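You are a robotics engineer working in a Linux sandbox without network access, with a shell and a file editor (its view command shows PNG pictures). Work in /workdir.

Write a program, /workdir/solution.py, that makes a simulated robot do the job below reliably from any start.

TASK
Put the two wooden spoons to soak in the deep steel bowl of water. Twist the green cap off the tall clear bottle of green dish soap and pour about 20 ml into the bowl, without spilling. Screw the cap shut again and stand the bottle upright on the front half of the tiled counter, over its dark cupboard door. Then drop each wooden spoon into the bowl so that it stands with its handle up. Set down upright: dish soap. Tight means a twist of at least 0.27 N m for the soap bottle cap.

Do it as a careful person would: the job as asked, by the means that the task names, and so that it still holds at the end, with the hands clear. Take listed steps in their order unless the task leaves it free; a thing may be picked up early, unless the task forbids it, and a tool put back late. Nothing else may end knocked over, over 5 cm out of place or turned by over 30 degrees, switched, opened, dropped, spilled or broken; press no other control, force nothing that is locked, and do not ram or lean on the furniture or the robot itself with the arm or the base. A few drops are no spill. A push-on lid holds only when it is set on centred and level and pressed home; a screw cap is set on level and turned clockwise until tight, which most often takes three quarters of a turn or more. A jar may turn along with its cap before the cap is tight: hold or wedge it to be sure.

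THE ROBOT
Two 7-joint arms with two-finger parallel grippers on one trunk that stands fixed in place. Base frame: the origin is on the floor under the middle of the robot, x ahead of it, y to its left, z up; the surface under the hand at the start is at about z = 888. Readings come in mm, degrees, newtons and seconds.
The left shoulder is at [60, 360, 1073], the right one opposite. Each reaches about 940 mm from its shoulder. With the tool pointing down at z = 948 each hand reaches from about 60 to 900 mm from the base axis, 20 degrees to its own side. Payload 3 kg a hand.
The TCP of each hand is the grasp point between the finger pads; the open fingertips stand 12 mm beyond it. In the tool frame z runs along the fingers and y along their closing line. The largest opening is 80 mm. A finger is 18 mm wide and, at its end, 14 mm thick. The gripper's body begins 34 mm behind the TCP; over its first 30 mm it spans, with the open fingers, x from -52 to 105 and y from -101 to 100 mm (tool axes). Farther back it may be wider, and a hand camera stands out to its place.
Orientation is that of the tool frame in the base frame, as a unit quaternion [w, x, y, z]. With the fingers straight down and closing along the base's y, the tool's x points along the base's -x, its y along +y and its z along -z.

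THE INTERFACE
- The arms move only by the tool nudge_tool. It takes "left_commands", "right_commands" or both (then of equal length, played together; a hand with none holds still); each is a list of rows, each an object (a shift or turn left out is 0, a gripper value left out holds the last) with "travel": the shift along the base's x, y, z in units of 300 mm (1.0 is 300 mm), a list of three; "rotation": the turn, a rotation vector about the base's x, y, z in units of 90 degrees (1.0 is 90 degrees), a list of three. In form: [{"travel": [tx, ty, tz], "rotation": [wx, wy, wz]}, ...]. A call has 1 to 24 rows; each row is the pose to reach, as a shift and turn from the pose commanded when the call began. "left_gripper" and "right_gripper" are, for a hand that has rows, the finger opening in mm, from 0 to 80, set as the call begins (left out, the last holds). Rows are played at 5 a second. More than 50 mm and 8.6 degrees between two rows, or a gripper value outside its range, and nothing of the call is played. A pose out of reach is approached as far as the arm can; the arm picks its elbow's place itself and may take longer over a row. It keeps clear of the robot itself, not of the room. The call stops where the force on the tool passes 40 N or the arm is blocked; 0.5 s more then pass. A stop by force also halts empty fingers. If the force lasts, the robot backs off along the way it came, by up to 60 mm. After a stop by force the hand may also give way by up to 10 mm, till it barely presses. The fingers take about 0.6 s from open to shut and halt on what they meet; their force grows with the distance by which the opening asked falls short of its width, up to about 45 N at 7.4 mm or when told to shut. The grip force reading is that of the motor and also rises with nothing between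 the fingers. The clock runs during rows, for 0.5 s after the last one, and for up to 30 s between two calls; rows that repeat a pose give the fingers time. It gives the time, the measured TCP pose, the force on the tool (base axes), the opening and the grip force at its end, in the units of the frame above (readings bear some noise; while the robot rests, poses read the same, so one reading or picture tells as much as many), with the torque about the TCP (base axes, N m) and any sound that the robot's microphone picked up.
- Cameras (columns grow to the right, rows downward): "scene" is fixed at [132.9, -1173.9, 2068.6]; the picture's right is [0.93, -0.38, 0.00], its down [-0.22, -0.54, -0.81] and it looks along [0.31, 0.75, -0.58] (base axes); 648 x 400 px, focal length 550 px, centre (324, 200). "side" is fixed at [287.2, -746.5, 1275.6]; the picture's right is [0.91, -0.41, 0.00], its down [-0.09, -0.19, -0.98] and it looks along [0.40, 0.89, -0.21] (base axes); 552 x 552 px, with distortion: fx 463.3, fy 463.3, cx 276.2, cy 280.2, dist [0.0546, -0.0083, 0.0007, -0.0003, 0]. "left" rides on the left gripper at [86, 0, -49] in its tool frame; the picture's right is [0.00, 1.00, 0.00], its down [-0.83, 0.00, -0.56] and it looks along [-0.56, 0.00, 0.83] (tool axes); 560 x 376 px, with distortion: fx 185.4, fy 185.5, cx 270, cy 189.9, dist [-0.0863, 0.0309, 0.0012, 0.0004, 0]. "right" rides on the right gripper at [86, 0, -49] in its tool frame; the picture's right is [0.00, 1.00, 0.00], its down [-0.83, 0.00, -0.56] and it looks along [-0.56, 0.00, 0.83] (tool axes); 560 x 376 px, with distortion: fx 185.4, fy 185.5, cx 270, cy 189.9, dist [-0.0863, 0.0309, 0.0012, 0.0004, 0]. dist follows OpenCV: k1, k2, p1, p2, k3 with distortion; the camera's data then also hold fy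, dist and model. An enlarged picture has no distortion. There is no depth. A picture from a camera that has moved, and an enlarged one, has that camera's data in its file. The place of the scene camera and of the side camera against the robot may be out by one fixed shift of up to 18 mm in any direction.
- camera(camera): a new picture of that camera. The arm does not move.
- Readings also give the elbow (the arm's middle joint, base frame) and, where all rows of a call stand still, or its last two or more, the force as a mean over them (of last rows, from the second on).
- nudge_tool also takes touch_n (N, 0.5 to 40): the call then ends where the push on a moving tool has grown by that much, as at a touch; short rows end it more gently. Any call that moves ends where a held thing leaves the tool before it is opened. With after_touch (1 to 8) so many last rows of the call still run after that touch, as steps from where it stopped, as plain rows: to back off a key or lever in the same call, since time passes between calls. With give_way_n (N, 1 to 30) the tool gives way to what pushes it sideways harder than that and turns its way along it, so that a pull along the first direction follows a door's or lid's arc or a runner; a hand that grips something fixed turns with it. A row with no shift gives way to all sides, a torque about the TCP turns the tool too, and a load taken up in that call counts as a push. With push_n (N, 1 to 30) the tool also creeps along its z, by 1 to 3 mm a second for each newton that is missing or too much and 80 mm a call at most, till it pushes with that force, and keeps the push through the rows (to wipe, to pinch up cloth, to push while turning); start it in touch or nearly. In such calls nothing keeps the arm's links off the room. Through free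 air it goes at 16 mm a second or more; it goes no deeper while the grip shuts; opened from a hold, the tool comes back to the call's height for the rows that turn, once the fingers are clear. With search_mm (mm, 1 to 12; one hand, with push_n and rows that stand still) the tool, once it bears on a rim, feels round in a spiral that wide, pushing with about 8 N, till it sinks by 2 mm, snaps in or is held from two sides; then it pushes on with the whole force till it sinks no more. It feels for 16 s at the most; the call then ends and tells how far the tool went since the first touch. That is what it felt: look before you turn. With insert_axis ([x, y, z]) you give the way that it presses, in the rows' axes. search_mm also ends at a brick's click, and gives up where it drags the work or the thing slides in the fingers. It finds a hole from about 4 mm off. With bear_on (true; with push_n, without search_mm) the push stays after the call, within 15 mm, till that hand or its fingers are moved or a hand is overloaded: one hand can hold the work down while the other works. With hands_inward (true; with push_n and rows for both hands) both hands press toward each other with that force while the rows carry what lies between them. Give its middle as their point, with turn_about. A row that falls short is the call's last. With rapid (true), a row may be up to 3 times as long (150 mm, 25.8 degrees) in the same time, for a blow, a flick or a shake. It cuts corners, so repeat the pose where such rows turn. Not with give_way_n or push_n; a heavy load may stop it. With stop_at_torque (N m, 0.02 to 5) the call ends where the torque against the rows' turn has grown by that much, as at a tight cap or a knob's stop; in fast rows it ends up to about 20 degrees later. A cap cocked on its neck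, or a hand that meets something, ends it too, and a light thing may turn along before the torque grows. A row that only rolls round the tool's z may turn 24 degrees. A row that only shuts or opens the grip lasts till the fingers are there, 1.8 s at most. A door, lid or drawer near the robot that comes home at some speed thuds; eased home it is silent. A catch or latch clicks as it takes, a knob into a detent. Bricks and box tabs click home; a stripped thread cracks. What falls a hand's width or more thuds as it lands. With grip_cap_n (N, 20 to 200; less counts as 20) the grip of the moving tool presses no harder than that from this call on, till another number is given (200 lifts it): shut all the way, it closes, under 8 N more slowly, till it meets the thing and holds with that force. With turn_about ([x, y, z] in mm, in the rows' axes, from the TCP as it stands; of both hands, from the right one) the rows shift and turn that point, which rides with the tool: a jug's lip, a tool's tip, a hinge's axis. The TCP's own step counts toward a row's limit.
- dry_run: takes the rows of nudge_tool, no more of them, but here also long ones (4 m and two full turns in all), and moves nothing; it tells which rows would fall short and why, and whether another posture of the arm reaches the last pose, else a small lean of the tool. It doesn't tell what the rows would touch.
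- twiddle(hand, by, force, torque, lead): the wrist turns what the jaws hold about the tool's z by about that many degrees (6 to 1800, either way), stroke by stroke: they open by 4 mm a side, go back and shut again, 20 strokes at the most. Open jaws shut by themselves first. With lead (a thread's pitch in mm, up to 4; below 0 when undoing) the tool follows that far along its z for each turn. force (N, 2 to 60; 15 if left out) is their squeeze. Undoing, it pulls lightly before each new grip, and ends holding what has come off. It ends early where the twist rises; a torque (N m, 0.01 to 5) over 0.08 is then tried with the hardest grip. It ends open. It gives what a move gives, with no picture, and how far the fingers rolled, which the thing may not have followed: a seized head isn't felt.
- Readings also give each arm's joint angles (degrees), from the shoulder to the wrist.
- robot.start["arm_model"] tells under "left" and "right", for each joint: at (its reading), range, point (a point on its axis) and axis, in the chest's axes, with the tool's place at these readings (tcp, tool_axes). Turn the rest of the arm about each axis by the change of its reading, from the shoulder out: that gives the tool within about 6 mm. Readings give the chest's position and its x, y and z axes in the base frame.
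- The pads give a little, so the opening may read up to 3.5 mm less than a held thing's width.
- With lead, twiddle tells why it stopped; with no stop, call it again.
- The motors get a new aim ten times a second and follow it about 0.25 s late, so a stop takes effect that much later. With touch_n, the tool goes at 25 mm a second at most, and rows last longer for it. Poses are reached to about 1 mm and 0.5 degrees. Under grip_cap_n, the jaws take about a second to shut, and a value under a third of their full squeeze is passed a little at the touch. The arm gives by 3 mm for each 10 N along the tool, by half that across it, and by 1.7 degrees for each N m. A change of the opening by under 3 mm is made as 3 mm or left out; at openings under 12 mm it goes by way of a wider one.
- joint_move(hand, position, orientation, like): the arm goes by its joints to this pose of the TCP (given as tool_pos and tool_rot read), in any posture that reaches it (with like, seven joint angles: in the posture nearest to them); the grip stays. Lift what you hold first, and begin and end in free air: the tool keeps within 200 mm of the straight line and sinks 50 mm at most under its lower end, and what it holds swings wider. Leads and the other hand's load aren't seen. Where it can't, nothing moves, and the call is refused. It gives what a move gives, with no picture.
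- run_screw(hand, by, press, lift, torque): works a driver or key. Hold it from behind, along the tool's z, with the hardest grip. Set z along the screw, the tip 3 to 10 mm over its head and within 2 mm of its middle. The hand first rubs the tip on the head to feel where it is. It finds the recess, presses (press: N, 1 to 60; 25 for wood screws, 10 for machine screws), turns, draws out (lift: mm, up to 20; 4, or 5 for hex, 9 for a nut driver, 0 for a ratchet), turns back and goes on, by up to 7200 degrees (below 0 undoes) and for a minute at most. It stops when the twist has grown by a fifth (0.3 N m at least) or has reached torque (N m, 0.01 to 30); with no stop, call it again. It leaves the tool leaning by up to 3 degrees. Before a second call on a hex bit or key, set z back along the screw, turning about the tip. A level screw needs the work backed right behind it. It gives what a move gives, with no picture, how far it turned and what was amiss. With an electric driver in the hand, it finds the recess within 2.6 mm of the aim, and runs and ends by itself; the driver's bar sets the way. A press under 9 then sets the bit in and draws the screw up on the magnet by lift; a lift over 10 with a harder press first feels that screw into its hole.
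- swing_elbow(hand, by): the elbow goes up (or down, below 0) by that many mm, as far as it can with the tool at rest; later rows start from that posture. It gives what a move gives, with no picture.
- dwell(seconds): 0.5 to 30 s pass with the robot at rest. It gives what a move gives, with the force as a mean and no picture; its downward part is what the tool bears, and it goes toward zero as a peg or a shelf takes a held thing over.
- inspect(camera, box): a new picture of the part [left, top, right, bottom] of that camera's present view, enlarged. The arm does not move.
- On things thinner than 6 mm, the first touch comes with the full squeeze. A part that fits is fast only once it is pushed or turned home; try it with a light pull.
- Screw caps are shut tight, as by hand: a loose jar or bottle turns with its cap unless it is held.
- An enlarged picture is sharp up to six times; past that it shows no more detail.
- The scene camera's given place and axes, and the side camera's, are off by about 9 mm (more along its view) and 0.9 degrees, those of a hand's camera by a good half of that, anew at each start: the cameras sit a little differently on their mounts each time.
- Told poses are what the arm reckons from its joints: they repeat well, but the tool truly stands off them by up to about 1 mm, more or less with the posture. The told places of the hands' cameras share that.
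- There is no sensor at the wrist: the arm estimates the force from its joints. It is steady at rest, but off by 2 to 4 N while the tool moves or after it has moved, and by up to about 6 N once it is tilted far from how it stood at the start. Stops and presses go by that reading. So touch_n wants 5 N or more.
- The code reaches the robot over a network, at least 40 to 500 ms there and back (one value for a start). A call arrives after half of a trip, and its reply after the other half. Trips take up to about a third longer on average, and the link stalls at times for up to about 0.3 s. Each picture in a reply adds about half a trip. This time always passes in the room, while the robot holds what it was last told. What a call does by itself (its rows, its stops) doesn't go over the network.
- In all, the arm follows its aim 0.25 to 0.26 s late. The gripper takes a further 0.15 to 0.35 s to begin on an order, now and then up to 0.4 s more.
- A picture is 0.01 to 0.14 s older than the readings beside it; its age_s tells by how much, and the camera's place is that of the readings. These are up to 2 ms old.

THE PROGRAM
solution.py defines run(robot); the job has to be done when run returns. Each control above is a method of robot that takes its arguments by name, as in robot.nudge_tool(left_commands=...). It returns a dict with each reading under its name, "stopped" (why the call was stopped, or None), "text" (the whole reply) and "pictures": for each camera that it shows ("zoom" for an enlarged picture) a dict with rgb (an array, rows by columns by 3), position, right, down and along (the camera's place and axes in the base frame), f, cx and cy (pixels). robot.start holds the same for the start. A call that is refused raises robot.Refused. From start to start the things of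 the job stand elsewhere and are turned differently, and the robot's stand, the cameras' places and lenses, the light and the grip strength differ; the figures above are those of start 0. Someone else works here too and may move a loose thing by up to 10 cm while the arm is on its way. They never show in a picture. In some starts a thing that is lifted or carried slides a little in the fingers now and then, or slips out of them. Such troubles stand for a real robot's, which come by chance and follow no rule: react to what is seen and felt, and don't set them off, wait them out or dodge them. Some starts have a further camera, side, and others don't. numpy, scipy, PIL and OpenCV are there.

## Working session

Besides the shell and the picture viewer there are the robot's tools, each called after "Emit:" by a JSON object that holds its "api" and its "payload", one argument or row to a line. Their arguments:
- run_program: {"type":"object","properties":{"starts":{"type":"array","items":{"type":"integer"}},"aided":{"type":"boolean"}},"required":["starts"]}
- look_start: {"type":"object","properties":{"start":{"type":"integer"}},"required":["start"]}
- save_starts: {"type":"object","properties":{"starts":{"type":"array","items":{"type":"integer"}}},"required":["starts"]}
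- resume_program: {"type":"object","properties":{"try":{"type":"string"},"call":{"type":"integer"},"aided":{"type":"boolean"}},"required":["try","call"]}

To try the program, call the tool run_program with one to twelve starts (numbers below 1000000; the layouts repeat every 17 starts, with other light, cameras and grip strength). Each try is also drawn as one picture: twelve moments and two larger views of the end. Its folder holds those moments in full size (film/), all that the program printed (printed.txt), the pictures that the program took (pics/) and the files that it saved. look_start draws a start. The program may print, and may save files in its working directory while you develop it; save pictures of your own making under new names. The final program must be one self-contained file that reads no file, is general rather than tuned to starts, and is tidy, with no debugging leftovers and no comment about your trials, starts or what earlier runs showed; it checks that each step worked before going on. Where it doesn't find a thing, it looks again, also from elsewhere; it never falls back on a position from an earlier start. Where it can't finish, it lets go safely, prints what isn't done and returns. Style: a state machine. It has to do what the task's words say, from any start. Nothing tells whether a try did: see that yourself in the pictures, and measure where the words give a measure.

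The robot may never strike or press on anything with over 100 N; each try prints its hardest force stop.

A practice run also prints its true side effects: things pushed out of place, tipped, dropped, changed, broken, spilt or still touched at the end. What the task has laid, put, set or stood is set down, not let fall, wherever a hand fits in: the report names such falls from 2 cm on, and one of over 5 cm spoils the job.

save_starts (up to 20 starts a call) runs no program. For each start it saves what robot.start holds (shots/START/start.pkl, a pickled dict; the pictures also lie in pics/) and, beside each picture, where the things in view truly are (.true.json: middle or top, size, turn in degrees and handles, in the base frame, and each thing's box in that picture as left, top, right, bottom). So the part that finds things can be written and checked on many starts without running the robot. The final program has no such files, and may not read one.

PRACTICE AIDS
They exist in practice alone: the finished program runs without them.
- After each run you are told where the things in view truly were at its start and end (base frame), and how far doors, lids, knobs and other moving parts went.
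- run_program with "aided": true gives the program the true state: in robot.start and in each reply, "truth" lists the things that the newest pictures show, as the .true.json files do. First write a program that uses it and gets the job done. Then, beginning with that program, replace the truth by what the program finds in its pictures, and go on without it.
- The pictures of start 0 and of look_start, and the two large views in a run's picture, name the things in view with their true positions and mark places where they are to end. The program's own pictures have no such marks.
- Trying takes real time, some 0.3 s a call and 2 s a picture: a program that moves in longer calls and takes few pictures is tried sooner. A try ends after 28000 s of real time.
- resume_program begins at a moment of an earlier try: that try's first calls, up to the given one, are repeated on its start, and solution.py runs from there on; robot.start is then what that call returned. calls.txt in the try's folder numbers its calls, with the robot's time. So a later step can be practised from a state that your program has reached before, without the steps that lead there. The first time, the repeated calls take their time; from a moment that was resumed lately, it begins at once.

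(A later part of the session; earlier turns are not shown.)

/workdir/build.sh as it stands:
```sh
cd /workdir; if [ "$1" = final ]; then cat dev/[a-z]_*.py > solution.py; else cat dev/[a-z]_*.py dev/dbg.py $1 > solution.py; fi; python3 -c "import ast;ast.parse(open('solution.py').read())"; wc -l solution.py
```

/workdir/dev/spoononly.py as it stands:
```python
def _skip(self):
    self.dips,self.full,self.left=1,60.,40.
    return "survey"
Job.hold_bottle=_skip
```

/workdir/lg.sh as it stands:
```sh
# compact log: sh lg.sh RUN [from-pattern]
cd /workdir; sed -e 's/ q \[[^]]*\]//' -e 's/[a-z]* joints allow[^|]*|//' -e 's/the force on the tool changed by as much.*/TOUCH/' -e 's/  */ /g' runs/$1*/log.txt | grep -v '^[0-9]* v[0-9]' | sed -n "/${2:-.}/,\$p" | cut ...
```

```bash
cd /workdir; sh build.sh dev/spoononly.py
```

```text
1750 solution.py
```

Emit:
{"api": "run_program", "payload": {
  "starts": [5,6,7,8,9,10,11,12,13,14,15,16],
  "aided": true
}}

```text
start 5: the program ran to its end; ended at 375 s after 187 calls; force stops 0; side effects: none; picture: runs/029_start5/film.png
truly, at the start (base frame, mm): dish soap bottle middle [690.0, 204.0, 1019.0], turned 145.0 degrees; mixer bowl middle [788.0, -187.0, 835.0], turned -90.0 degrees; tiled counter top [680.0, 200.0, 888.0], turned -90.0 degrees; wooden spoon middle [601.0, -61.0, 896.0], turned 70.0 degrees; wooden spoon middle [911.0, 64.0, 896.0], turned -12.0 degrees; soap bottle cap middle [690.0, 204.0, 1148.0], turned 145.0 degrees
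truly, at the end (base frame, mm): dish soap bottle middle [655.0, 253.0, 1019.0], turned 72.0 degrees; mixer bowl middle [796.0, -187.0, 835.0], turned -91.0 degrees; tiled counter top [680.0, 200.0, 888.0], turned -90.0 degrees; wooden spoon middle [842.0, -135.0, 882.0], turned -149.0 degrees; wooden spoon middle [784.0, -118.0, 895.0], turned -90.0 degrees; soap bottle cap middle [655.0, 253.0, 1148.0], turned 72.0 degrees
truly, parts that move: hand sink cold tap turns from 0 (shut) to 90 (open) degrees: 0 at the start, 0 to 0 on the way, 0 at the end; hand sink hot tap turns from 0 (shut) to 90 (open) degrees: 0 at the start, 0 to 0 on the way, -0 at the end; hand soap pump slides from 0 (shut) to 13 (open) mm: -0 at the start, -0 to -0 on the way, -0 at the end
shift spoon: the fingers met something above the counter
Done, with 20 ml of soap.

start 6: the program ran to its end; ended at 245 s after 119 calls; force stops 0; side effects: none; picture: runs/029_start6/film.png
truly, at the start (base frame, mm): dish soap bottle middle [430.0, 162.0, 1019.0], turned 61.0 degrees; mixer bowl middle [538.0, -238.0, 835.0], turned -90.0 degrees; tiled counter top [430.0, 150.0, 888.0], turned -90.0 degrees; wooden spoon middle [365.0, -206.0, 896.0], turned -79.0 degrees; wooden spoon middle [783.0, -45.0, 896.0], turned -77.0 degrees; soap bottle cap middle [430.0, 162.0, 1148.0], turned 61.0 degrees; bottle cap middle [652.0, 268.0, 1118.0], turned -90.0 degrees; hand soap pump middle [804.0, 223.0, 1157.0], slid to -0.0 (shut 0.0, open 13.0); almond milk bottle middle [652.0, 268.0, 1000.0], turned -90.0 degrees; microwave timer dial middle [471.0, 606.0, 1397.0], turned to 0.0 degrees (shut 0.0, open 300.0)
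truly, at the end (base frame, mm): dish soap bottle middle [506.0, 225.0, 1019.0], turned 81.0 degrees; mixer bowl middle [534.0, -238.0, 835.0], turned -89.0 degrees; tiled counter top [430.0, 150.0, 888.0], turned -90.0 degrees; wooden spoon middle [489.0, -178.0, 886.0], turned -54.0 degrees; wooden spoon middle [563.0, -177.0, 895.0], turned -116.0 degrees; microwave timer dial middle [471.0, 606.0, 1397.0], turned to 0.0 degrees (shut 0.0, open 300.0); soap bottle cap middle [506.0, 225.0, 1148.0], turned 81.0 degrees; bottle cap middle [652.0, 268.0, 1118.0], turned -90.0 degrees
truly, parts that move: hand soap pump slides from 0 (shut) to 13 (open) mm: -0 at the start, -0 to -0 on the way, -0 at the end; microwave timer dial turns from 0 (shut) to 300 (open) degrees: 0 at the start, 0 to 0 on the way, 0 at the end; hand sink cold tap turns from 0 (shut) to 90 (open) degrees: 0 at the start, 0 to 0 on the way, 0 at the end; hand sink hot tap turns from 0 (shut) to 90 (open) degrees: 0 at the start, 0 to 0 on the way, 0 at the end
Done, with 20 ml of soap.

start 7: the program ran to its end; ended at 267 s after 143 calls; force stops 0; side effects: none; picture: runs/029_start7/film.png
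truly, at the start (base frame, mm): dish soap bottle middle [642.0, 167.0, 1019.0], turned 137.0 degrees; mixer bowl middle [738.0, -238.0, 835.0], turned -90.0 degrees; tiled counter top [630.0, 150.0, 888.0], turned -90.0 degrees; wooden spoon middle [533.0, -175.0, 896.0], turned 70.0 degrees; wooden spoon middle [823.0, 0.0, 896.0], turned 178.0 degrees; soap bottle cap middle [642.0, 167.0, 1148.0], turned 137.0 degrees; bottle cap middle [821.0, 268.0, 1118.0], turned -90.0 degrees; almond milk bottle middle [821.0, 268.0, 1000.0], turned -90.0 degrees; hand soap pump middle [973.0, 223.0, 1157.0], slid to -0.0 (shut 0.0, open 13.0)
truly, at the end (base frame, mm): dish soap bottle middle [662.0, 199.0, 1019.0], turned 80.0 degrees; mixer bowl middle [746.0, -238.0, 835.0], turned -91.0 degrees; tiled counter top [630.0, 150.0, 888.0], turned -90.0 degrees; wooden spoon middle [798.0, -187.0, 885.0], turned -139.0 degrees; wooden spoon middle [717.0, -162.0, 903.0], turned -66.0 degrees; soap bottle cap middle [662.0, 199.0, 1148.0], turned 80.0 degrees
truly, parts that move: hand soap pump slides from 0 (shut) to 13 (open) mm: -0 at the start, -0 to -0 on the way, -0 at the end; hand sink cold tap turns from 0 (shut) to 90 (open) degrees: 0 at the start, 0 to 0 on the way, 0 at the end; hand sink hot tap turns from 0 (shut) to 90 (open) degrees: 0 at the start, 0 to 0 on the way, 0 at the end
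soak spoon: the right hand did not arrive (stopped in row 6 (right hand): the held thing left the tool; the commanded pose is now the measured one)
Done, with 20 ml of soap.

start 8: the program ran to its end; ended at 228 s after 121 calls; force stops 0; side effects: none; picture: runs/029_start8/film.png
truly, at the start (base frame, mm): dish soap bottle middle [644.0, 173.0, 1019.0], turned 130.0 degrees; mixer bowl middle [788.0, -237.0, 835.0], turned -90.0 degrees; tiled counter top [680.0, 150.0, 888.0], turned -90.0 degrees; wooden spoon middle [556.0, -164.0, 896.0], turned 91.0 degrees; wooden spoon middle [815.0, 63.0, 896.0], turned -114.0 degrees; soap bottle cap middle [644.0, 173.0, 1148.0], turned 131.0 degrees; microwave timer dial middle [720.0, 607.0, 1397.0], turned to 0.0 degrees (shut 0.0, open 300.0)
truly, at the end (base frame, mm): dish soap bottle middle [658.0, 241.0, 1019.0], turned 91.0 degrees; mixer bowl middle [796.0, -238.0, 835.0], turned -90.0 degrees; tiled counter top [680.0, 150.0, 888.0], turned -90.0 degrees; wooden spoon middle [831.0, -177.0, 884.0], turned -132.0 degrees; wooden spoon middle [786.0, -169.0, 894.0], turned -88.0 degrees; soap bottle cap middle [658.0, 241.0, 1148.0], turned 91.0 degrees
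truly, parts that move: microwave timer dial turns from 0 (shut) to 300 (open) degrees: 0 at the start, 0 to 0 on the way, 0 at the end; hand sink cold tap turns from 0 (shut) to 90 (open) degrees: 0 at the start, 0 to 0 on the way, 0 at the end; hand sink hot tap turns from 0 (shut) to 90 (open) degrees: 0 at the start, 0 to 0 on the way, 0 at the end; hand soap pump slides from 0 (shut) to 13 (open) mm: -0 at the start, -0 to -0 on the way, -0 at the end
Done, with 20 ml of soap.

start 9: the program ran to its end; ended at 311 s after 148 calls; force stops 0; side effects: none; picture: runs/029_start9/film.png
truly, at the start (base frame, mm): dish soap bottle middle [634.0, 206.0, 1019.0], turned -97.0 degrees; mixer bowl middle [788.0, -188.0, 835.0], turned -90.0 degrees; tiled counter top [680.0, 200.0, 888.0], turned -90.0 degrees; wooden spoon middle [548.0, -85.0, 896.0], turned -89.0 degrees; wooden spoon middle [924.0, 62.0, 896.0], turned -177.0 degrees; soap bottle cap middle [634.0, 206.0, 1148.0], turned -97.0 degrees; bottle cap middle [906.0, 318.0, 1118.0], turned -90.0 degrees
truly, at the end (base frame, mm): dish soap bottle middle [665.0, 290.0, 1019.0], turned 87.0 degrees; mixer bowl middle [796.0, -188.0, 835.0], turned -90.0 degrees; tiled counter top [680.0, 200.0, 888.0], turned -90.0 degrees; wooden spoon middle [830.0, -127.0, 884.0], turned -134.0 degrees; wooden spoon middle [781.0, -117.0, 896.0], turned -91.0 degrees; soap bottle cap middle [665.0, 290.0, 1148.0], turned 87.0 degrees
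truly, parts that move: hand sink cold tap turns from 0 (shut) to 90 (open) degrees: 0 at the start, 0 to 0 on the way, 0 at the end; hand sink hot tap turns from 0 (shut) to 90 (open) degrees: 0 at the start, 0 to 0 on the way, 0 at the end; hand soap pump slides from 0 (shut) to 13 (open) mm: -0 at the start, -0 to -0 on the way, -0 at the end
Done, with 20 ml of soap.

start 10: the program ran to its end; ended at 255 s after 141 calls; force stops 0; side effects: none; picture: runs/029_start10/film.png
truly, at the start (base frame, mm): dish soap bottle middle [652.0, 267.0, 1019.0], turned 147.0 degrees; mixer bowl middle [738.0, -137.0, 835.0], turned -90.0 degrees; tiled counter top [630.0, 250.0, 888.0], turned -90.0 degrees; wooden spoon middle [539.0, 33.0, 896.0], turned 71.0 degrees; wooden spoon middle [822.0, 131.0, 896.0], turned -176.0 degrees; soap bottle cap middle [652.0, 267.0, 1148.0], turned 147.0 degrees
truly, at the end (base frame, mm): dish soap bottle middle [662.0, 280.0, 1019.0], turned 83.0 degrees; mixer bowl middle [736.0, -108.0, 840.0], turned -90.0 degrees; tiled counter top [630.0, 250.0, 888.0], turned -90.0 degrees; wooden spoon middle [753.0, -16.0, 866.0], turned -114.0 degrees; wooden spoon middle [724.0, -126.0, 900.0], turned 100.0 degrees; soap bottle cap middle [662.0, 280.0, 1148.0], turned 83.0 degrees
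truly, parts that move: hand sink cold tap turns from 0 (shut) to 90 (open) degrees: 0 at the start, 0 to 0 on the way, 0 at the end; hand sink hot tap turns from 0 (shut) to 90 (open) degrees: 0 at the start, 0 to 0 on the way, 0 at the end; hand soap pump slides from 0 (shut) to 13 (open) mm: -0 at the start, -0 to -0 on the way, -0 at the end
Done, with 20 ml of soap.

start 11: the program ran to its end; ended at 453 s after 249 calls; force stops 0; side effects: none; picture: runs/029_start11/film.png
truly, at the start (base frame, mm): dish soap bottle middle [735.0, 234.0, 1019.0], turned 57.0 degrees; mixer bowl middle [838.0, -187.0, 835.0], turned -90.0 degrees; tiled counter top [730.0, 200.0, 888.0], turned -90.0 degrees; wooden spoon middle [599.0, -60.0, 896.0], turned 97.0 degrees; wooden spoon middle [908.0, 73.0, 896.0], turned 179.0 degrees; soap bottle cap middle [735.0, 234.0, 1148.0], turned 57.0 degrees; microwave timer dial middle [770.0, 657.0, 1397.0], turned to 0.0 degrees (shut 0.0, open 300.0); bottle cap middle [925.0, 318.0, 1118.0], turned -90.0 degrees; microwave power dial middle [770.0, 657.0, 1494.0], turned to 180.0 degrees (shut 0.0, open 180.0)
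truly, at the end (base frame, mm): dish soap bottle middle [686.0, 289.0, 1019.0], turned 80.0 degrees; mixer bowl middle [845.0, -188.0, 835.0], turned -95.0 degrees; tiled counter top [730.0, 200.0, 888.0], turned -90.0 degrees; wooden spoon middle [909.0, -204.0, 876.0], turned 145.0 degrees; wooden spoon middle [875.0, -122.0, 886.0], turned -133.0 degrees; soap bottle cap middle [686.0, 289.0, 1148.0], turned 80.0 degrees
truly, parts that move: microwave timer dial turns from 0 (shut) to 300 (open) degrees: 0 at the start, 0 to 0 on the way, 0 at the end; microwave power dial turns from 0 (shut) to 180 (open) degrees: 180 at the start, 180 to 180 on the way, 180 at the end; hand sink cold tap turns from 0 (shut) to 90 (open) degrees: 0 at the start, 0 to 0 on the way, 0 at the end; hand sink hot tap turns from 0 (shut) to 90 (open) degrees: 0 at the start, 0 to 0 on the way, 0 at the end; hand soap pump slides from 0 (shut) to 13 (open) mm: -0 at the start, -0 to -0 on the way, -0 at the end
soak spoon: the fingers met something above the counter
soak spoon: the right hand did not arrive (stopped in row 5 (right hand): the held thing left the tool; the commanded pose is now the measured one)
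soak spoon: the right hand did not arrive (stopped in row 7 (right hand): the held thing left the tool; the commanded pose is now the measured one)
Done, with 20 ml of soap.

start 12: the program ran to its end; ended at 315 s after 164 calls; force stops 0; side effects: none; picture: runs/029_start12/film.png
truly, at the start (base frame, mm): dish soap bottle middle [713.0, 252.0, 1019.0], turned -54.0 degrees; mixer bowl middle [788.0, -137.0, 835.0], turned -90.0 degrees; tiled counter top [680.0, 250.0, 888.0], turned -90.0 degrees; wooden spoon middle [551.0, 48.0, 896.0], turned 84.0 degrees; wooden spoon middle [910.0, 110.0, 896.0], turned -17.0 degrees; soap bottle cap middle [713.0, 252.0, 1148.0], turned -54.0 degrees
truly, at the end (base frame, mm): dish soap bottle middle [678.0, 302.0, 1019.0], turned 80.0 degrees; mixer bowl middle [796.0, -137.0, 835.0], turned -91.0 degrees; tiled counter top [680.0, 250.0, 888.0], turned -90.0 degrees; wooden spoon middle [842.0, -85.0, 882.0], turned -148.0 degrees; wooden spoon middle [798.0, -63.0, 894.0], turned -110.0 degrees; soap bottle cap middle [678.0, 302.0, 1148.0], turned 80.0 degrees
truly, parts that move: hand sink cold tap turns from 0 (shut) to 90 (open) degrees: 0 at the start, 0 to 0 on the way, 0 at the end; hand sink hot tap turns from 0 (shut) to 90 (open) degrees: 0 at the start, 0 to 0 on the way, -0 at the end; hand soap pump slides from 0 (shut) to 13 (open) mm: -0 at the start, -0 to -0 on the way, -0 at the end; microwave timer dial turns from 0 (shut) to 300 (open) degrees: 0 at the start, 0 to 0 on the way, 0 at the end
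shift spoon: the fingers met something above the counter
Done, with 20 ml of soap.

start 13: the program ran to its end; ended at 264 s after 147 calls; force stops 0; side effects: none; picture: runs/029_start13/film.png
truly, at the start (base frame, mm): dish soap bottle middle [577.0, 227.0, 1019.0], turned 41.0 degrees; mixer bowl middle [738.0, -187.0, 835.0], turned -90.0 degrees; tiled counter top [630.0, 200.0, 888.0], turned -90.0 degrees; wooden spoon middle [527.0, -150.0, 896.0], turned 108.0 degrees; wooden spoon middle [778.0, 126.0, 896.0], turned -129.0 degrees; soap bottle cap middle [577.0, 227.0, 1148.0], turned 41.0 degrees
truly, at the end (base frame, mm): dish soap bottle middle [660.0, 252.0, 1019.0], turned 81.0 degrees; mixer bowl middle [734.0, -187.0, 835.0], turned -89.0 degrees; tiled counter top [630.0, 200.0, 888.0], turned -90.0 degrees; wooden spoon middle [761.0, -126.0, 889.0], turned -124.0 degrees; wooden spoon middle [705.0, -123.0, 890.0], turned -65.0 degrees; soap bottle cap middle [660.0, 252.0, 1148.0], turned 81.0 degrees; microwave timer dial middle [670.0, 657.0, 1397.0], turned to 0.0 degrees (shut 0.0, open 300.0)
truly, parts that move: hand sink cold tap turns from 0 (shut) to 90 (open) degrees: 0 at the start, 0 to 0 on the way, 0 at the end; hand sink hot tap turns from 0 (shut) to 90 (open) degrees: 0 at the start, 0 to 0 on the way, 0 at the end; hand soap pump slides from 0 (shut) to 13 (open) mm: -0 at the start, -0 to -0 on the way, -0 at the end; microwave timer dial turns from 0 (shut) to 300 (open) degrees: 0 at the start, 0 to 0 on the way, 0 at the end
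Done, with 20 ml of soap.

start 14: the program ran to its end; ended at 259 s after 128 calls; force stops 0; side effects: none; picture: runs/029_start14/film.png
truly, at the start (base frame, mm): dish soap bottle middle [733.0, 171.0, 1019.0], turned -101.0 degrees; mixer bowl middle [838.0, -237.0, 835.0], turned -90.0 degrees; tiled counter top [730.0, 150.0, 888.0], turned -90.0 degrees; wooden spoon middle [633.0, -269.0, 896.0], turned -73.0 degrees; wooden spoon middle [912.0, 39.0, 896.0], turned 14.0 degrees; soap bottle cap middle [733.0, 171.0, 1148.0], turned -101.0 degrees
truly, at the end (base frame, mm): dish soap bottle middle [662.0, 244.0, 1019.0], turned 88.0 degrees; mixer bowl middle [846.0, -238.0, 835.0], turned -90.0 degrees; tiled counter top [730.0, 150.0, 888.0], turned -90.0 degrees; wooden spoon middle [891.0, -181.0, 885.0], turned -131.0 degrees; wooden spoon middle [878.0, -164.0, 895.0], turned -144.0 degrees; soap bottle cap middle [662.0, 244.0, 1148.0], turned 88.0 degrees
truly, parts that move: hand sink cold tap turns from 0 (shut) to 90 (open) degrees: 0 at the start, 0 to 0 on the way, 0 at the end; hand sink hot tap turns from 0 (shut) to 90 (open) degrees: 0 at the start, 0 to 0 on the way, 0 at the end; hand soap pump slides from 0 (shut) to 13 (open) mm: -0 at the start, -0 to -0 on the way, -0 at the end; microwave timer dial turns from 0 (shut) to 300 (open) degrees: 0 at the start, 0 to 0 on the way, 0 at the end
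Done, with 20 ml of soap.

start 15: the program ran to its end; ended at 322 s after 167 calls; force stops 0; side effects: none; picture: runs/029_start15/film.png
truly, at the start (base frame, mm): dish soap bottle middle [684.0, 277.0, 1019.0], turned 140.0 degrees; mixer bowl middle [788.0, -137.0, 835.0], turned -90.0 degrees; tiled counter top [680.0, 250.0, 888.0], turned -90.0 degrees; wooden spoon middle [572.0, -19.0, 896.0], turned 94.0 degrees; wooden spoon middle [805.0, 209.0, 896.0], turned 85.0 degrees; soap bottle cap middle [684.0, 277.0, 1148.0], turned 141.0 degrees
truly, at the end (base frame, mm): dish soap bottle middle [670.0, 302.0, 1019.0], turned 82.0 degrees; mixer bowl middle [796.0, -137.0, 835.0], turned -90.0 degrees; tiled counter top [680.0, 250.0, 888.0], turned -90.0 degrees; wooden spoon middle [841.0, -84.0, 882.0], turned -148.0 degrees; wooden spoon middle [800.0, -64.0, 895.0], turned -111.0 degrees; soap bottle cap middle [670.0, 302.0, 1148.0], turned 82.0 degrees
truly, parts that move: hand sink cold tap turns from 0 (shut) to 90 (open) degrees: 0 at the start, 0 to 0 on the way, 0 at the end; hand sink hot tap turns from 0 (shut) to 90 (open) degrees: 0 at the start, 0 to 0 on the way, -0 at the end; hand soap pump slides from 0 (shut) to 13 (open) mm: -0 at the start, -0 to -0 on the way, -0 at the end
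shift spoon: the right hand did not arrive (stopped in row 3 (right hand): the held thing left the tool; the commanded pose is now the measured one)
Done, with 20 ml of soap.

start 16: the program ran to its end; ended at 242 s after 117 calls; force stops 0; side effects: none; picture: runs/029_start16/film.png
truly, at the start (base frame, mm): dish soap bottle middle [595.0, 233.0, 1019.0], turned -15.0 degrees; mixer bowl middle [738.0, -188.0, 835.0], turned -90.0 degrees; tiled counter top [630.0, 200.0, 888.0], turned -90.0 degrees; wooden spoon middle [547.0, -33.0, 896.0], turned -111.0 degrees; wooden spoon middle [717.0, 181.0, 896.0], turned 97.0 degrees; soap bottle cap middle [595.0, 233.0, 1148.0], turned -15.0 degrees
truly, at the end (base frame, mm): dish soap bottle middle [604.0, 298.0, 1019.0], turned 72.0 degrees; mixer bowl middle [734.0, -182.0, 837.0], turned -89.0 degrees; tiled counter top [630.0, 200.0, 888.0], turned -90.0 degrees; wooden spoon middle [764.0, -119.0, 886.0], turned -121.0 degrees; wooden spoon middle [701.0, -101.0, 891.0], turned -63.0 degrees; soap bottle cap middle [604.0, 298.0, 1148.0], turned 72.0 degrees; microwave timer dial middle [671.0, 656.0, 1397.0], turned to 0.0 degrees (shut 0.0, open 300.0)
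truly, parts that move: hand sink cold tap turns from 0 (shut) to 90 (open) degrees: 0 at the start, 0 to 0 on the way, 0 at the end; hand sink hot tap turns from 0 (shut) to 90 (open) degrees: 0 at the start, 0 to 0 on the way, 0 at the end; hand soap pump slides from 0 (shut) to 13 (open) mm: -0 at the start, -0 to -0 on the way, -0 at the end; microwave timer dial turns from 0 (shut) to 300 (open) degrees: 0 at the start, 0 to 0 on the way, 0 at the end
Done, with 20 ml of soap.
```

```bash
cd /workdir; for s in 5 7 11 12 15; do echo "## $s"; sh lg.sh 029_start$s choose_spoon 150 | grep -v "'bottle'" | grep -B11 -A1 "PRINT s" | grep -v "=====\|find_bowl\|find_foot"| sed -e 's/{.*gripper.*}//' ; done
```

```text
## 5
51 t70 nudge r [ 330.2 -450.2 1300.6 0.2 0. ] F [-1.5 0.3 -1.6] w 80.0 
52 t73 nudge l [ 329.8 399.9 1299.4 0. -0.1] F [1. 2.2 0.4] w 69.8 
 plan_spoons state=shift_spoon hand=left spoon=Spoon[604.5 -61.1 894. ] az 70 p -0 m 0.78 merit=1.00 back=100 flip=-1 rake=0 lift=55 draw=0 put=[587. 
53 t81 nudge l  [ 621.4 -14.8 1011.4 -110.5 -0. ] F [2. 0.6 1.4] w 44.9 
 find_again Spoon[601.7 -60.1 894. ] az 71 p -0 m 0.65 0.4s
55 t83 nudge l [ 618.9 -13.4 926.6 -109.1 0.1] F [1.4 1.1 2.1] w 44.9 
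 truth ('spoon', ([589, -5, 896], 70, 0))
56 t85 nudge l {'touch_n': 8} [ 618. -13.6 912.2 -109.1 -0.2] F [2. 0.3 2.5] w 44.9 stopped in row 6 (left hand): TOUCH
PRINT shift spoon: the fingers met something above the counter
## 7
102 t176 nudge r [ 329.5 -450. 1299.5 -0.1 0.5] F [-2.2 0.2 -0.7] w 39.6 
 plan_spoons state=soak_spoon hand=right spoon=Spoon[ 539.3 -175.5 894. ] az 89 p -0 m 0.82 merit=0.85 back=270 flip=-1 rake=22 side=105 gap=20 2.5s
103 t182 nudge r  [ 538.5 -296.5 1014.3 -90.5 -22.3] F [-0.5 -2.3 1.2] w 44.6 
 find_again Spoon[ 536.6 -174.9 894. ] az 90 p -0 m 0.80 0.3s
105 t184 nudge r [ 536.1 -295.2 928.6 -90.4 -22. ] F [-3. -1.8 0.3] w 44.6 
106 t186 nudge r {'touch_n': 8} [ 536.3 -295. 904.4 -89.9 -21.6] F [-1. -0.6 0.9] w 44.6 
107 t188 nudge r  [ 536.4 -295. 904.4 -89.9 -21.6] F [-0.8 -0.6 0.5] w 11.0 
 truth ('spoon', ([536, -174, 896], 90, 0))
108 t189 nudge r [ 535.8 -295.4 964.5 -90.5 -22.2] F [-1.5 -1.2 -2.3] w 0.0 stopped in row 6 (right hand): the held thing left the tool; the commanded
 truth ('spoon', ([534, -177, 896], 89, 13))
PRINT soak spoon: the right hand did not arrive (stopped in row 6 (right hand): the held thing left the tool; the commanded pose is now the measured o
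## 11
53 t59 nudge r [ 329.7 -450.2 1300.5 0. 0. ] F [-3.6 0.3 0.3] w 80.0 
54 t63 nudge l [ 329.7 400.2 1300.2 -0.1 -0.2] F [0.5 0. 0.1] w 69.5 
 plan_spoons state=soak_spoon hand=right spoon=Spoon[602.9 -62.2 894. ] az 97 p -0 m 0.68 merit=0.58 back=250 flip=-1 rake=12 side=45 gap=50 5.6s
55 t70 nudge r  [ 614.7 -161.5 1013. -82.8 -12. ] F [-0.4 0.6 -1.2] w 45.0 
 find_again Spoon[598.3 -60.1 894. ] az 98 p -0 m 0.67 0.4s
57 t72 nudge r [ 612.1 -160.2 928.9 -82.3 -11.9] F [-0.8 0.2 0.7] w 45.0 
 truth ('spoon', ([640, -113, 896], 94, 0))
58 t74 nudge r {'touch_n': 8} [ 612.6 -159.6 914. -82.2 -12. ] F [-0.2 0.2 2.2] w 45.0 stopped in row 6 (right hand): TOUCH
 truth ('spoon', ([638, -113, 896], 94, 12))
PRINT soak spoon: the fingers met something above the counter
--
115 t182 nudge r [ 329.9 -449.7 1300.3 0.1 0. ] F [-3.3 1.1 1. ] w 80.0 
 plan_spoons state=soak_spoon hand=right spoon=Spoon[640.7 40.4 894. ] az 91 p -0 m 0.67 merit=0.66 back=250 flip=1 rake=0 side=345 gap=50 5.5s
116 t191 nudge r  [ 641.8 -60. 1011.6 90.4 -0.2] F [-2. 0.7 -1.3] w 45.0 
 find_again Spoon[640.8 42.7 894. ] az 89 p -0 m 0.77 0.2s
118 t193 nudge r [639.7 -57.7 926.1 89.4 -0.1] F [-3.2 -0.9 0.6] w 45.0 
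119 t195 nudge r {'touch_n': 8} [640.1 -57.8 901.4 89.4 -0.1] F [-2.4 0.2 1. ] w 45.0 
120 t197 nudge r  [640. -57.8 901.5 89.4 -0.1] F [-3.3 0.2 1.7] w 11.5 
 truth ('spoon', ([641, 41, 896], 90, 2))
121 t198 nudge r [640.1 -58.5 943.1 89.4 0.3] F [-1.2 0.8 -0.1] w 0.0 stopped in row 5 (right hand): the held thing left the tool; the commanded pose 
 truth ('spoon', ([640, 40, 896], 89, 13))
PRINT soak spoon: the right hand did not arrive (stopped in row 5 (right hand): the held thing left the tool; the commanded pose is now the measured o
--
206 t363 nudge r [ 329.9 -450.7 1299.8 -0.2 0. ] F [-3. 1.1 -0.1] w 50.2 
207 t367 nudge l [ 329.2 400. 1299.8 0. 0. ] F [ 0.7 -0.2 0.1] w 39.5 
 plan_spoons state=soak_spoon hand=right spoon=Spoon[ 641.8 -127.7 894. ] az -89 p -0 m 0.67 merit=1.00 back=270 flip=-1 rake=12 side=60 gap=50 2.3s
208 t373 nudge r  [ 639.9 -6.8 1013. 91. -12. ] F [-2.5 0.1 1.5] w 45.2 
 find_again Spoon[ 639.5 -128.9 894. ] az -90 p -0 m 0.81 0.4s
210 t375 nudge r [638.7 -8.8 928.5 90.5 -12. ] F [-3.5 0.5 1.8] w 45.2 
211 t377 nudge r {'touch_n': 8} [638.7 -8.1 902.9 90.5 -12. ] F [-3.3 -0.8 1.7] w 45.2 
212 t379 nudge r  [638.7 -8.1 902.8 90.5 -12. ] F [-3.2 -0.9 1.6] w 11.2 
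213 t381 nudge r [638.4 -7.9 962.9 90.5 -12. ] F [-3.6 -0.3 0. ] w 0.0 stopped in row 7 (right hand): the held thing left the tool; the commanded pose
 truth ('spoon', ([640, -126, 896], -89, 0))
PRINT soak spoon: the right hand did not arrive (stopped in row 7 (right hand): the held thing left the tool; the commanded pose is now the measured o
## 12
54 t72 nudge l [ 329.9 400.1 1299.9 0.3 -0.2] F [1.1 0.8 1.3] w 69.7 
55 t76 nudge r [ 330.4 -449.8 1299.6 0.2 -0. ] F [0.1 1.4 1.7] w 79.9 
 plan_spoons state=shift_spoon hand=left spoon=Spoon[555.3 49.7 894. ] az 84 p -0 m 0.80 merit=1.00 back=100 flip=-1 rake=0 lift=55 draw=0 put=[587.4 
56 t84 nudge l  [ 559.9 99.2 1011.6 -95.7 0.2] F [ 0.7 -0.3 -0.8] w 44.7 
 find_again Spoon[556.5 49.5 894. ] az 86 p -0 m 0.74 0.3s
58 t86 nudge l [561. 98.8 927.1 -94.5 0.1] F [2. 1. 1.2] w 44.7 
 truth ('spoon', ([568, -21, 896], 83, 0))
59 t88 nudge l {'touch_n': 8} [561.1 98.5 906.3 -94.5 0.1] F [ 0. -0.3 -1.1] w 44.7 stopped in row 7 (left hand): TOUCH
 truth ('spoon', ([567, -20, 898], 83, 2))
PRINT shift spoon: the fingers met something above the counter
## 15
102 t186 nudge r  [ 588.7 64.2 1011.5 90.8 0. ] F [ 0.9 0.7 -1. ] w 45.4 
 find_again Spoon[586.7 14.5 894. ] az 90 p -0 m 0.80 0.3s
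104 t188 nudge r [586.5 64. 926.6 90.3 -0.1] F [0.2 0.3 0. ] w 45.4 
105 t190 nudge r {'touch_n': 8} [586.7 63.6 901.6 90.3 0.2] F [0.2 0.1 0.1] w 45.4 
106 t192 nudge r  [586.7 63.5 901.8 90.3 0.2] F [ 0.3 0.2 -0.1] w 9.7 
 truth ('spoon', ([587, 17, 896], 90, 1))
107 t194 nudge r [585.9 63.7 956.2 90.3 0. ] F [-0.4 0.3 -0.5] w 9.7 
 truth ('spoon', ([586, 17, 950], 90, 0))
108 t195 nudge r [588.3 22.4 956.9 90.3 0.1] F [-0.1 1.4 -1.1] w 0.0 stopped in row 3 (right hand): the held thing left the tool; the commanded pose i
 truth ('spoon', ([588, 16, 896], 91, 0))
PRINT shift spoon: the right hand did not arrive (stopped in row 3 (right hand): the held thing left the tool; the commanded pose is now the measured 
```

```bash
cd /workdir && for s in 10 16; do echo "## $s"; sh lg.sh 029_start$s choose_spoon 150 | grep -v "'bottle'" | grep -E -B2 -A1 "r bowl|plan_sp" | grep -E "r bowl|plan_sp|touch_n|gripper|spoon'" | sed -e 's/F \[[^]]*\]//' ; done; for s in 5 6 7 8 9 11 12 13 14 15; do sh lg.sh 029_start$s choose_spoon 250 | grep -oE "state=soak.*|'r bowl', \(\[[^)]*\)|state=shift_spoon hand=.|state=nudge" | sed -e 's/state=soak_spoon hand=\(.\).*merit=/SOAK \1 /' -e "s/'r bowl', //" -e 's/state=//' -e 's/_spoon hand=//' -e 's/ [0-9.]*s$//' | tr '\n' ' '; echo; done
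```

```text
## 10
 plan_spoons state=soak_spoon hand=right spoon=Spoon[539.9 33.7 894. ] az 71 p -0 m 0.84 merit=0.60 back=230 flip=1 rake=12 side=75 gap=20 5.2s
61 t94 nudge r {'touch_n': 8} [ 761.1 -31.6 1022. -107.1 -52. ]  w 11.3 
62 t96 nudge r {'touch_n': 5} [ 761.2 -33.1 992.6 -106.5 -52. ]  w 11.3 
 truth ('r bowl', ([737, -137, 835], -90, 8)) ('spoon', ([753, -60, 919], -107, 64))
63 t97 nudge r {'right_gripper': 17.3} [ 760.4 -33.1 992.7 -106.5 -52.5]  w 17.2 
 truth ('r bowl', ([737, -137, 835], -89, 8)) ('spoon', ([750, -69, 889], -107, 57))
64 t99 nudge r {'right_gripper': 50.0} [ 760.4 -33.2 992.7 -106.4 -52.5]  w 50.1 
 plan_spoons state=shift_spoon hand=left spoon=Spoon[823.8 131.8 894. ] az -176 p -0 m 0.78 merit=0.22 back=135 flip=-1 rake=0 lift=55 draw=240 put=[5
 plan_spoons state=shift_spoon hand=left spoon=Spoon[538.4 -76.1 894. ] az 89 p -0 m 0.85 merit=1.00 back=100 flip=-1 rake=0 lift=55 draw=0 put=[537.2
 plan_spoons state=soak_spoon hand=right spoon=Spoon[537.7 11.5 894. ] az 89 p -0 m 0.83 merit=0.47 back=230 flip=1 rake=0 side=270 gap=20 3.8s
 truth ('spoon', ([733, -198, 1092], 88, 47))
129 t232 nudge r {'touch_n': 8} [ 731. -250.6 988.4 87.4 -46.8]  w 11.3 
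 truth ('r bowl', ([734, -121, 839], -90, 7)) ('spoon', ([745, -35, 880], -103, 48)) ('spoon', ([733, -194, 932], 88, 42))
130 t234 nudge r {'touch_n': 5} [ 730.8 -249.7 958.8 87.4 -46.6]  w 11.3 
 truth ('r bowl', ([736, -124, 839], -90, 4)) ('spoon', ([754, -24, 898], -124, 66)) ('spoon', ([734, -184, 916], 87, 31))
131 t236 nudge r {'right_gripper': 17.3} [ 730.7 -249.4 958.9 87.4 -46.5]  w 17.2 
 truth ('r bowl', ([736, -108, 840], -90, 15)) ('spoon', ([752, -12, 868], -116, 45)) ('spoon', ([730, -145, 930], 91, 28))
132 t238 nudge r {'right_gripper': 50.0} [ 730.7 -249.2 959.1 87.4 -46.4]  w 50.1 
## 16
 plan_spoons state=soak_spoon hand=right spoon=Spoon[550.8 -26.8 894. ] az -110 p -0 m 0.71 merit=1.00 back=270 flip=-1 rake=12 side=60 gap=20 5.0s
60 t108 nudge r {'touch_n': 8} [ 799. -76.1 1060.4 54. 52.4]  w 11.3 
61 t110 nudge r {'touch_n': 5} [ 798.9 -76.2 1030.6 54.4 52.6]  w 11.3 
 truth ('r bowl', ([737, -188, 835], -90, 8)) ('spoon', ([772, -114, 917], -125, 65))
62 t112 nudge r {'right_gripper': 17.3} [ 798.8 -76.1 1030.7 54.4 52.6]  w 17.3 
 truth ('r bowl', ([738, -188, 835], -90, 8)) ('spoon', ([767, -127, 888], -126, 57))
63 t114 nudge r {'right_gripper': 50.0} [ 798.8 -76.1 1030.7 54.4 52.6]  w 50.3 
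 truth ('r bowl', ([737, -188, 835], -90, 8))
 plan_spoons state=shift_spoon hand=left spoon=Spoon[715.5 181.1 894. ] az 96 p -0 m 0.74 merit=0.56 back=270 flip=-1 rake=0 lift=55 draw=0 put=[ 538.
 plan_spoons state=soak_spoon hand=right spoon=Spoon[ 543.3 -122.1 894. ] az 91 p -0 m 0.76 merit=0.68 back=270 flip=-1 rake=22 side=105 gap=20 2.7s
 truth ('spoon', ([710, -88, 1108], -65, 73))
106 t217 nudge r {'touch_n': 8} [ 698. -63.4 1059.8 114.3 41.4]  w 11.2 
 truth ('r bowl', ([734, -188, 835], -89, 9)) ('spoon', ([762, -127, 889], -123, 58)) ('spoon', ([709, -88, 944], -65, 73))
107 t219 nudge r {'touch_n': 5} [ 699. -63.6 1029.3 114.3 41.8]  w 11.2 
 truth ('r bowl', ([734, -182, 837], -89, 6)) ('spoon', ([762, -118, 886], -120, 54)) ('spoon', ([709, -88, 913], -66, 73))
108 t221 nudge r {'right_gripper': 17.2} [ 699. -63.7 1029.3 114.3 41.8]  w 17.2 
 truth ('r bowl', ([734, -182, 837], -89, 5)) ('spoon', ([764, -119, 886], -121, 55)) ('spoon', ([701, -101, 891], -63, 58))
109 t223 nudge r {'right_gripper': 50.0} [ 699. -63.7 1029.3 114.3 41.8]  w 50.2 
shiftl shiftr SOAK r 0.69 back=270 flip=-1 rake=12 side=45 gap=20 ([787, -187, 835], -90, 8) ([787, -187, 835], -89, 8) ([788, -187, 835], -89, 8) shiftl shiftl SOAK r 0.39 back=250 flip=-1 rake=12 side=90 gap=20 ([796, -187, 835], -91, 9) 
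nudge SOAK r 0.78 back=250 flip=1 rake=12 side=105 gap=20 ([537, -238, 835], -89, 8) ([534, -238, 835], -89, 9) SOAK r 0.99 back=250 flip=-1 rake=22 side=60 gap=20 
SOAK r 0.78 back=250 flip=1 rake=0 side=60 gap=20 ([737, -238, 835], -90, 8) ([738, -238, 835], -90, 8) shiftr SOAK r 0.85 back=270 flip=-1 rake=22 side=105 gap=20 SOAK r 0.99 back=270 flip=-1 rake=22 side=105 gap=20 ([738, -238, 835], -89, 8) ([746, -238, 835], -91, 9) ([746, -236, 836], -91, 8) ([746, -238, 835], -91, 9) 
SOAK r 1.00 back=270 flip=-1 rake=12 side=60 gap=20 ([787, -237, 835], -90, 8) ([788, -237, 835], -90, 8) shiftr SOAK r 0.38 back=250 flip=1 rake=0 side=90 gap=20 ([788, -237, 835], -89, 8) ([788, -237, 835], -90, 8) ([796, -238, 835], -90, 9) 
shiftl SOAK r 1.00 back=270 flip=-1 rake=12 side=60 gap=20 ([787, -188, 835], -90, 8) ([788, -188, 835], -89, 8) ([787, -188, 835], -89, 8) shiftr SOAK r 0.60 back=250 flip=-1 rake=12 side=90 gap=20 ([791, -188, 835], -89, 8) ([796, -188, 835], -90, 9) 
SOAK r 0.58 back=250 flip=-1 rake=12 side=45 gap=50 shiftl shiftl ([837, -187, 835], -90, 8) SOAK r 0.66 back=250 flip=1 rake=0 side=345 gap=50 SOAK r 0.68 back=250 flip=1 rake=0 side=345 gap=50 ([837, -187, 835], -89, 8) ([838, -187, 835], -90, 8) shiftl shiftl SOAK r 1.00 back=270 flip=-1 rake=12 side=60 gap=50 SOAK r 1.00 back=270 flip=-1 rake=12 side=60 gap=50 ([845, -188, 835], -94, 9) ([845, -188, 835], -95, 9) 
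shiftl shiftr SOAK r 0.59 back=270 flip=-1 rake=12 side=45 gap=20 ([787, -137, 835], -90, 8) ([787, -137, 835], -89, 8) ([788, -137, 835], -89, 8) shiftl SOAK r 0.63 back=270 flip=-1 rake=12 side=75 gap=20 ([788, -137, 835], -90, 8) ([796, -137, 835], -91, 9) 
shiftr SOAK r 0.41 back=230 flip=1 rake=12 side=60 gap=20 ([737, -187, 835], -90, 8) ([738, -187, 835], -89, 8) shiftl SOAK r 0.28 back=230 flip=-1 rake=22 side=105 gap=20 ([734, -187, 835], -89, 9) 
SOAK r 0.91 back=270 flip=1 rake=-15 side=60 gap=20 ([846, -237, 835], -90, 9) ([846, -238, 835], -90, 9) shiftr SOAK r 0.83 back=250 flip=-1 rake=22 side=75 gap=50 
SOAK r 0.27 back=250 flip=-1 rake=12 side=45 gap=20 ([787, -137, 835], -90, 8) ([788, -137, 835], -90, 8) shiftl shiftr shiftl SOAK r 0.67 back=270 flip=-1 rake=12 side=75 gap=20 ([796, -137, 835], -90, 9) 
```

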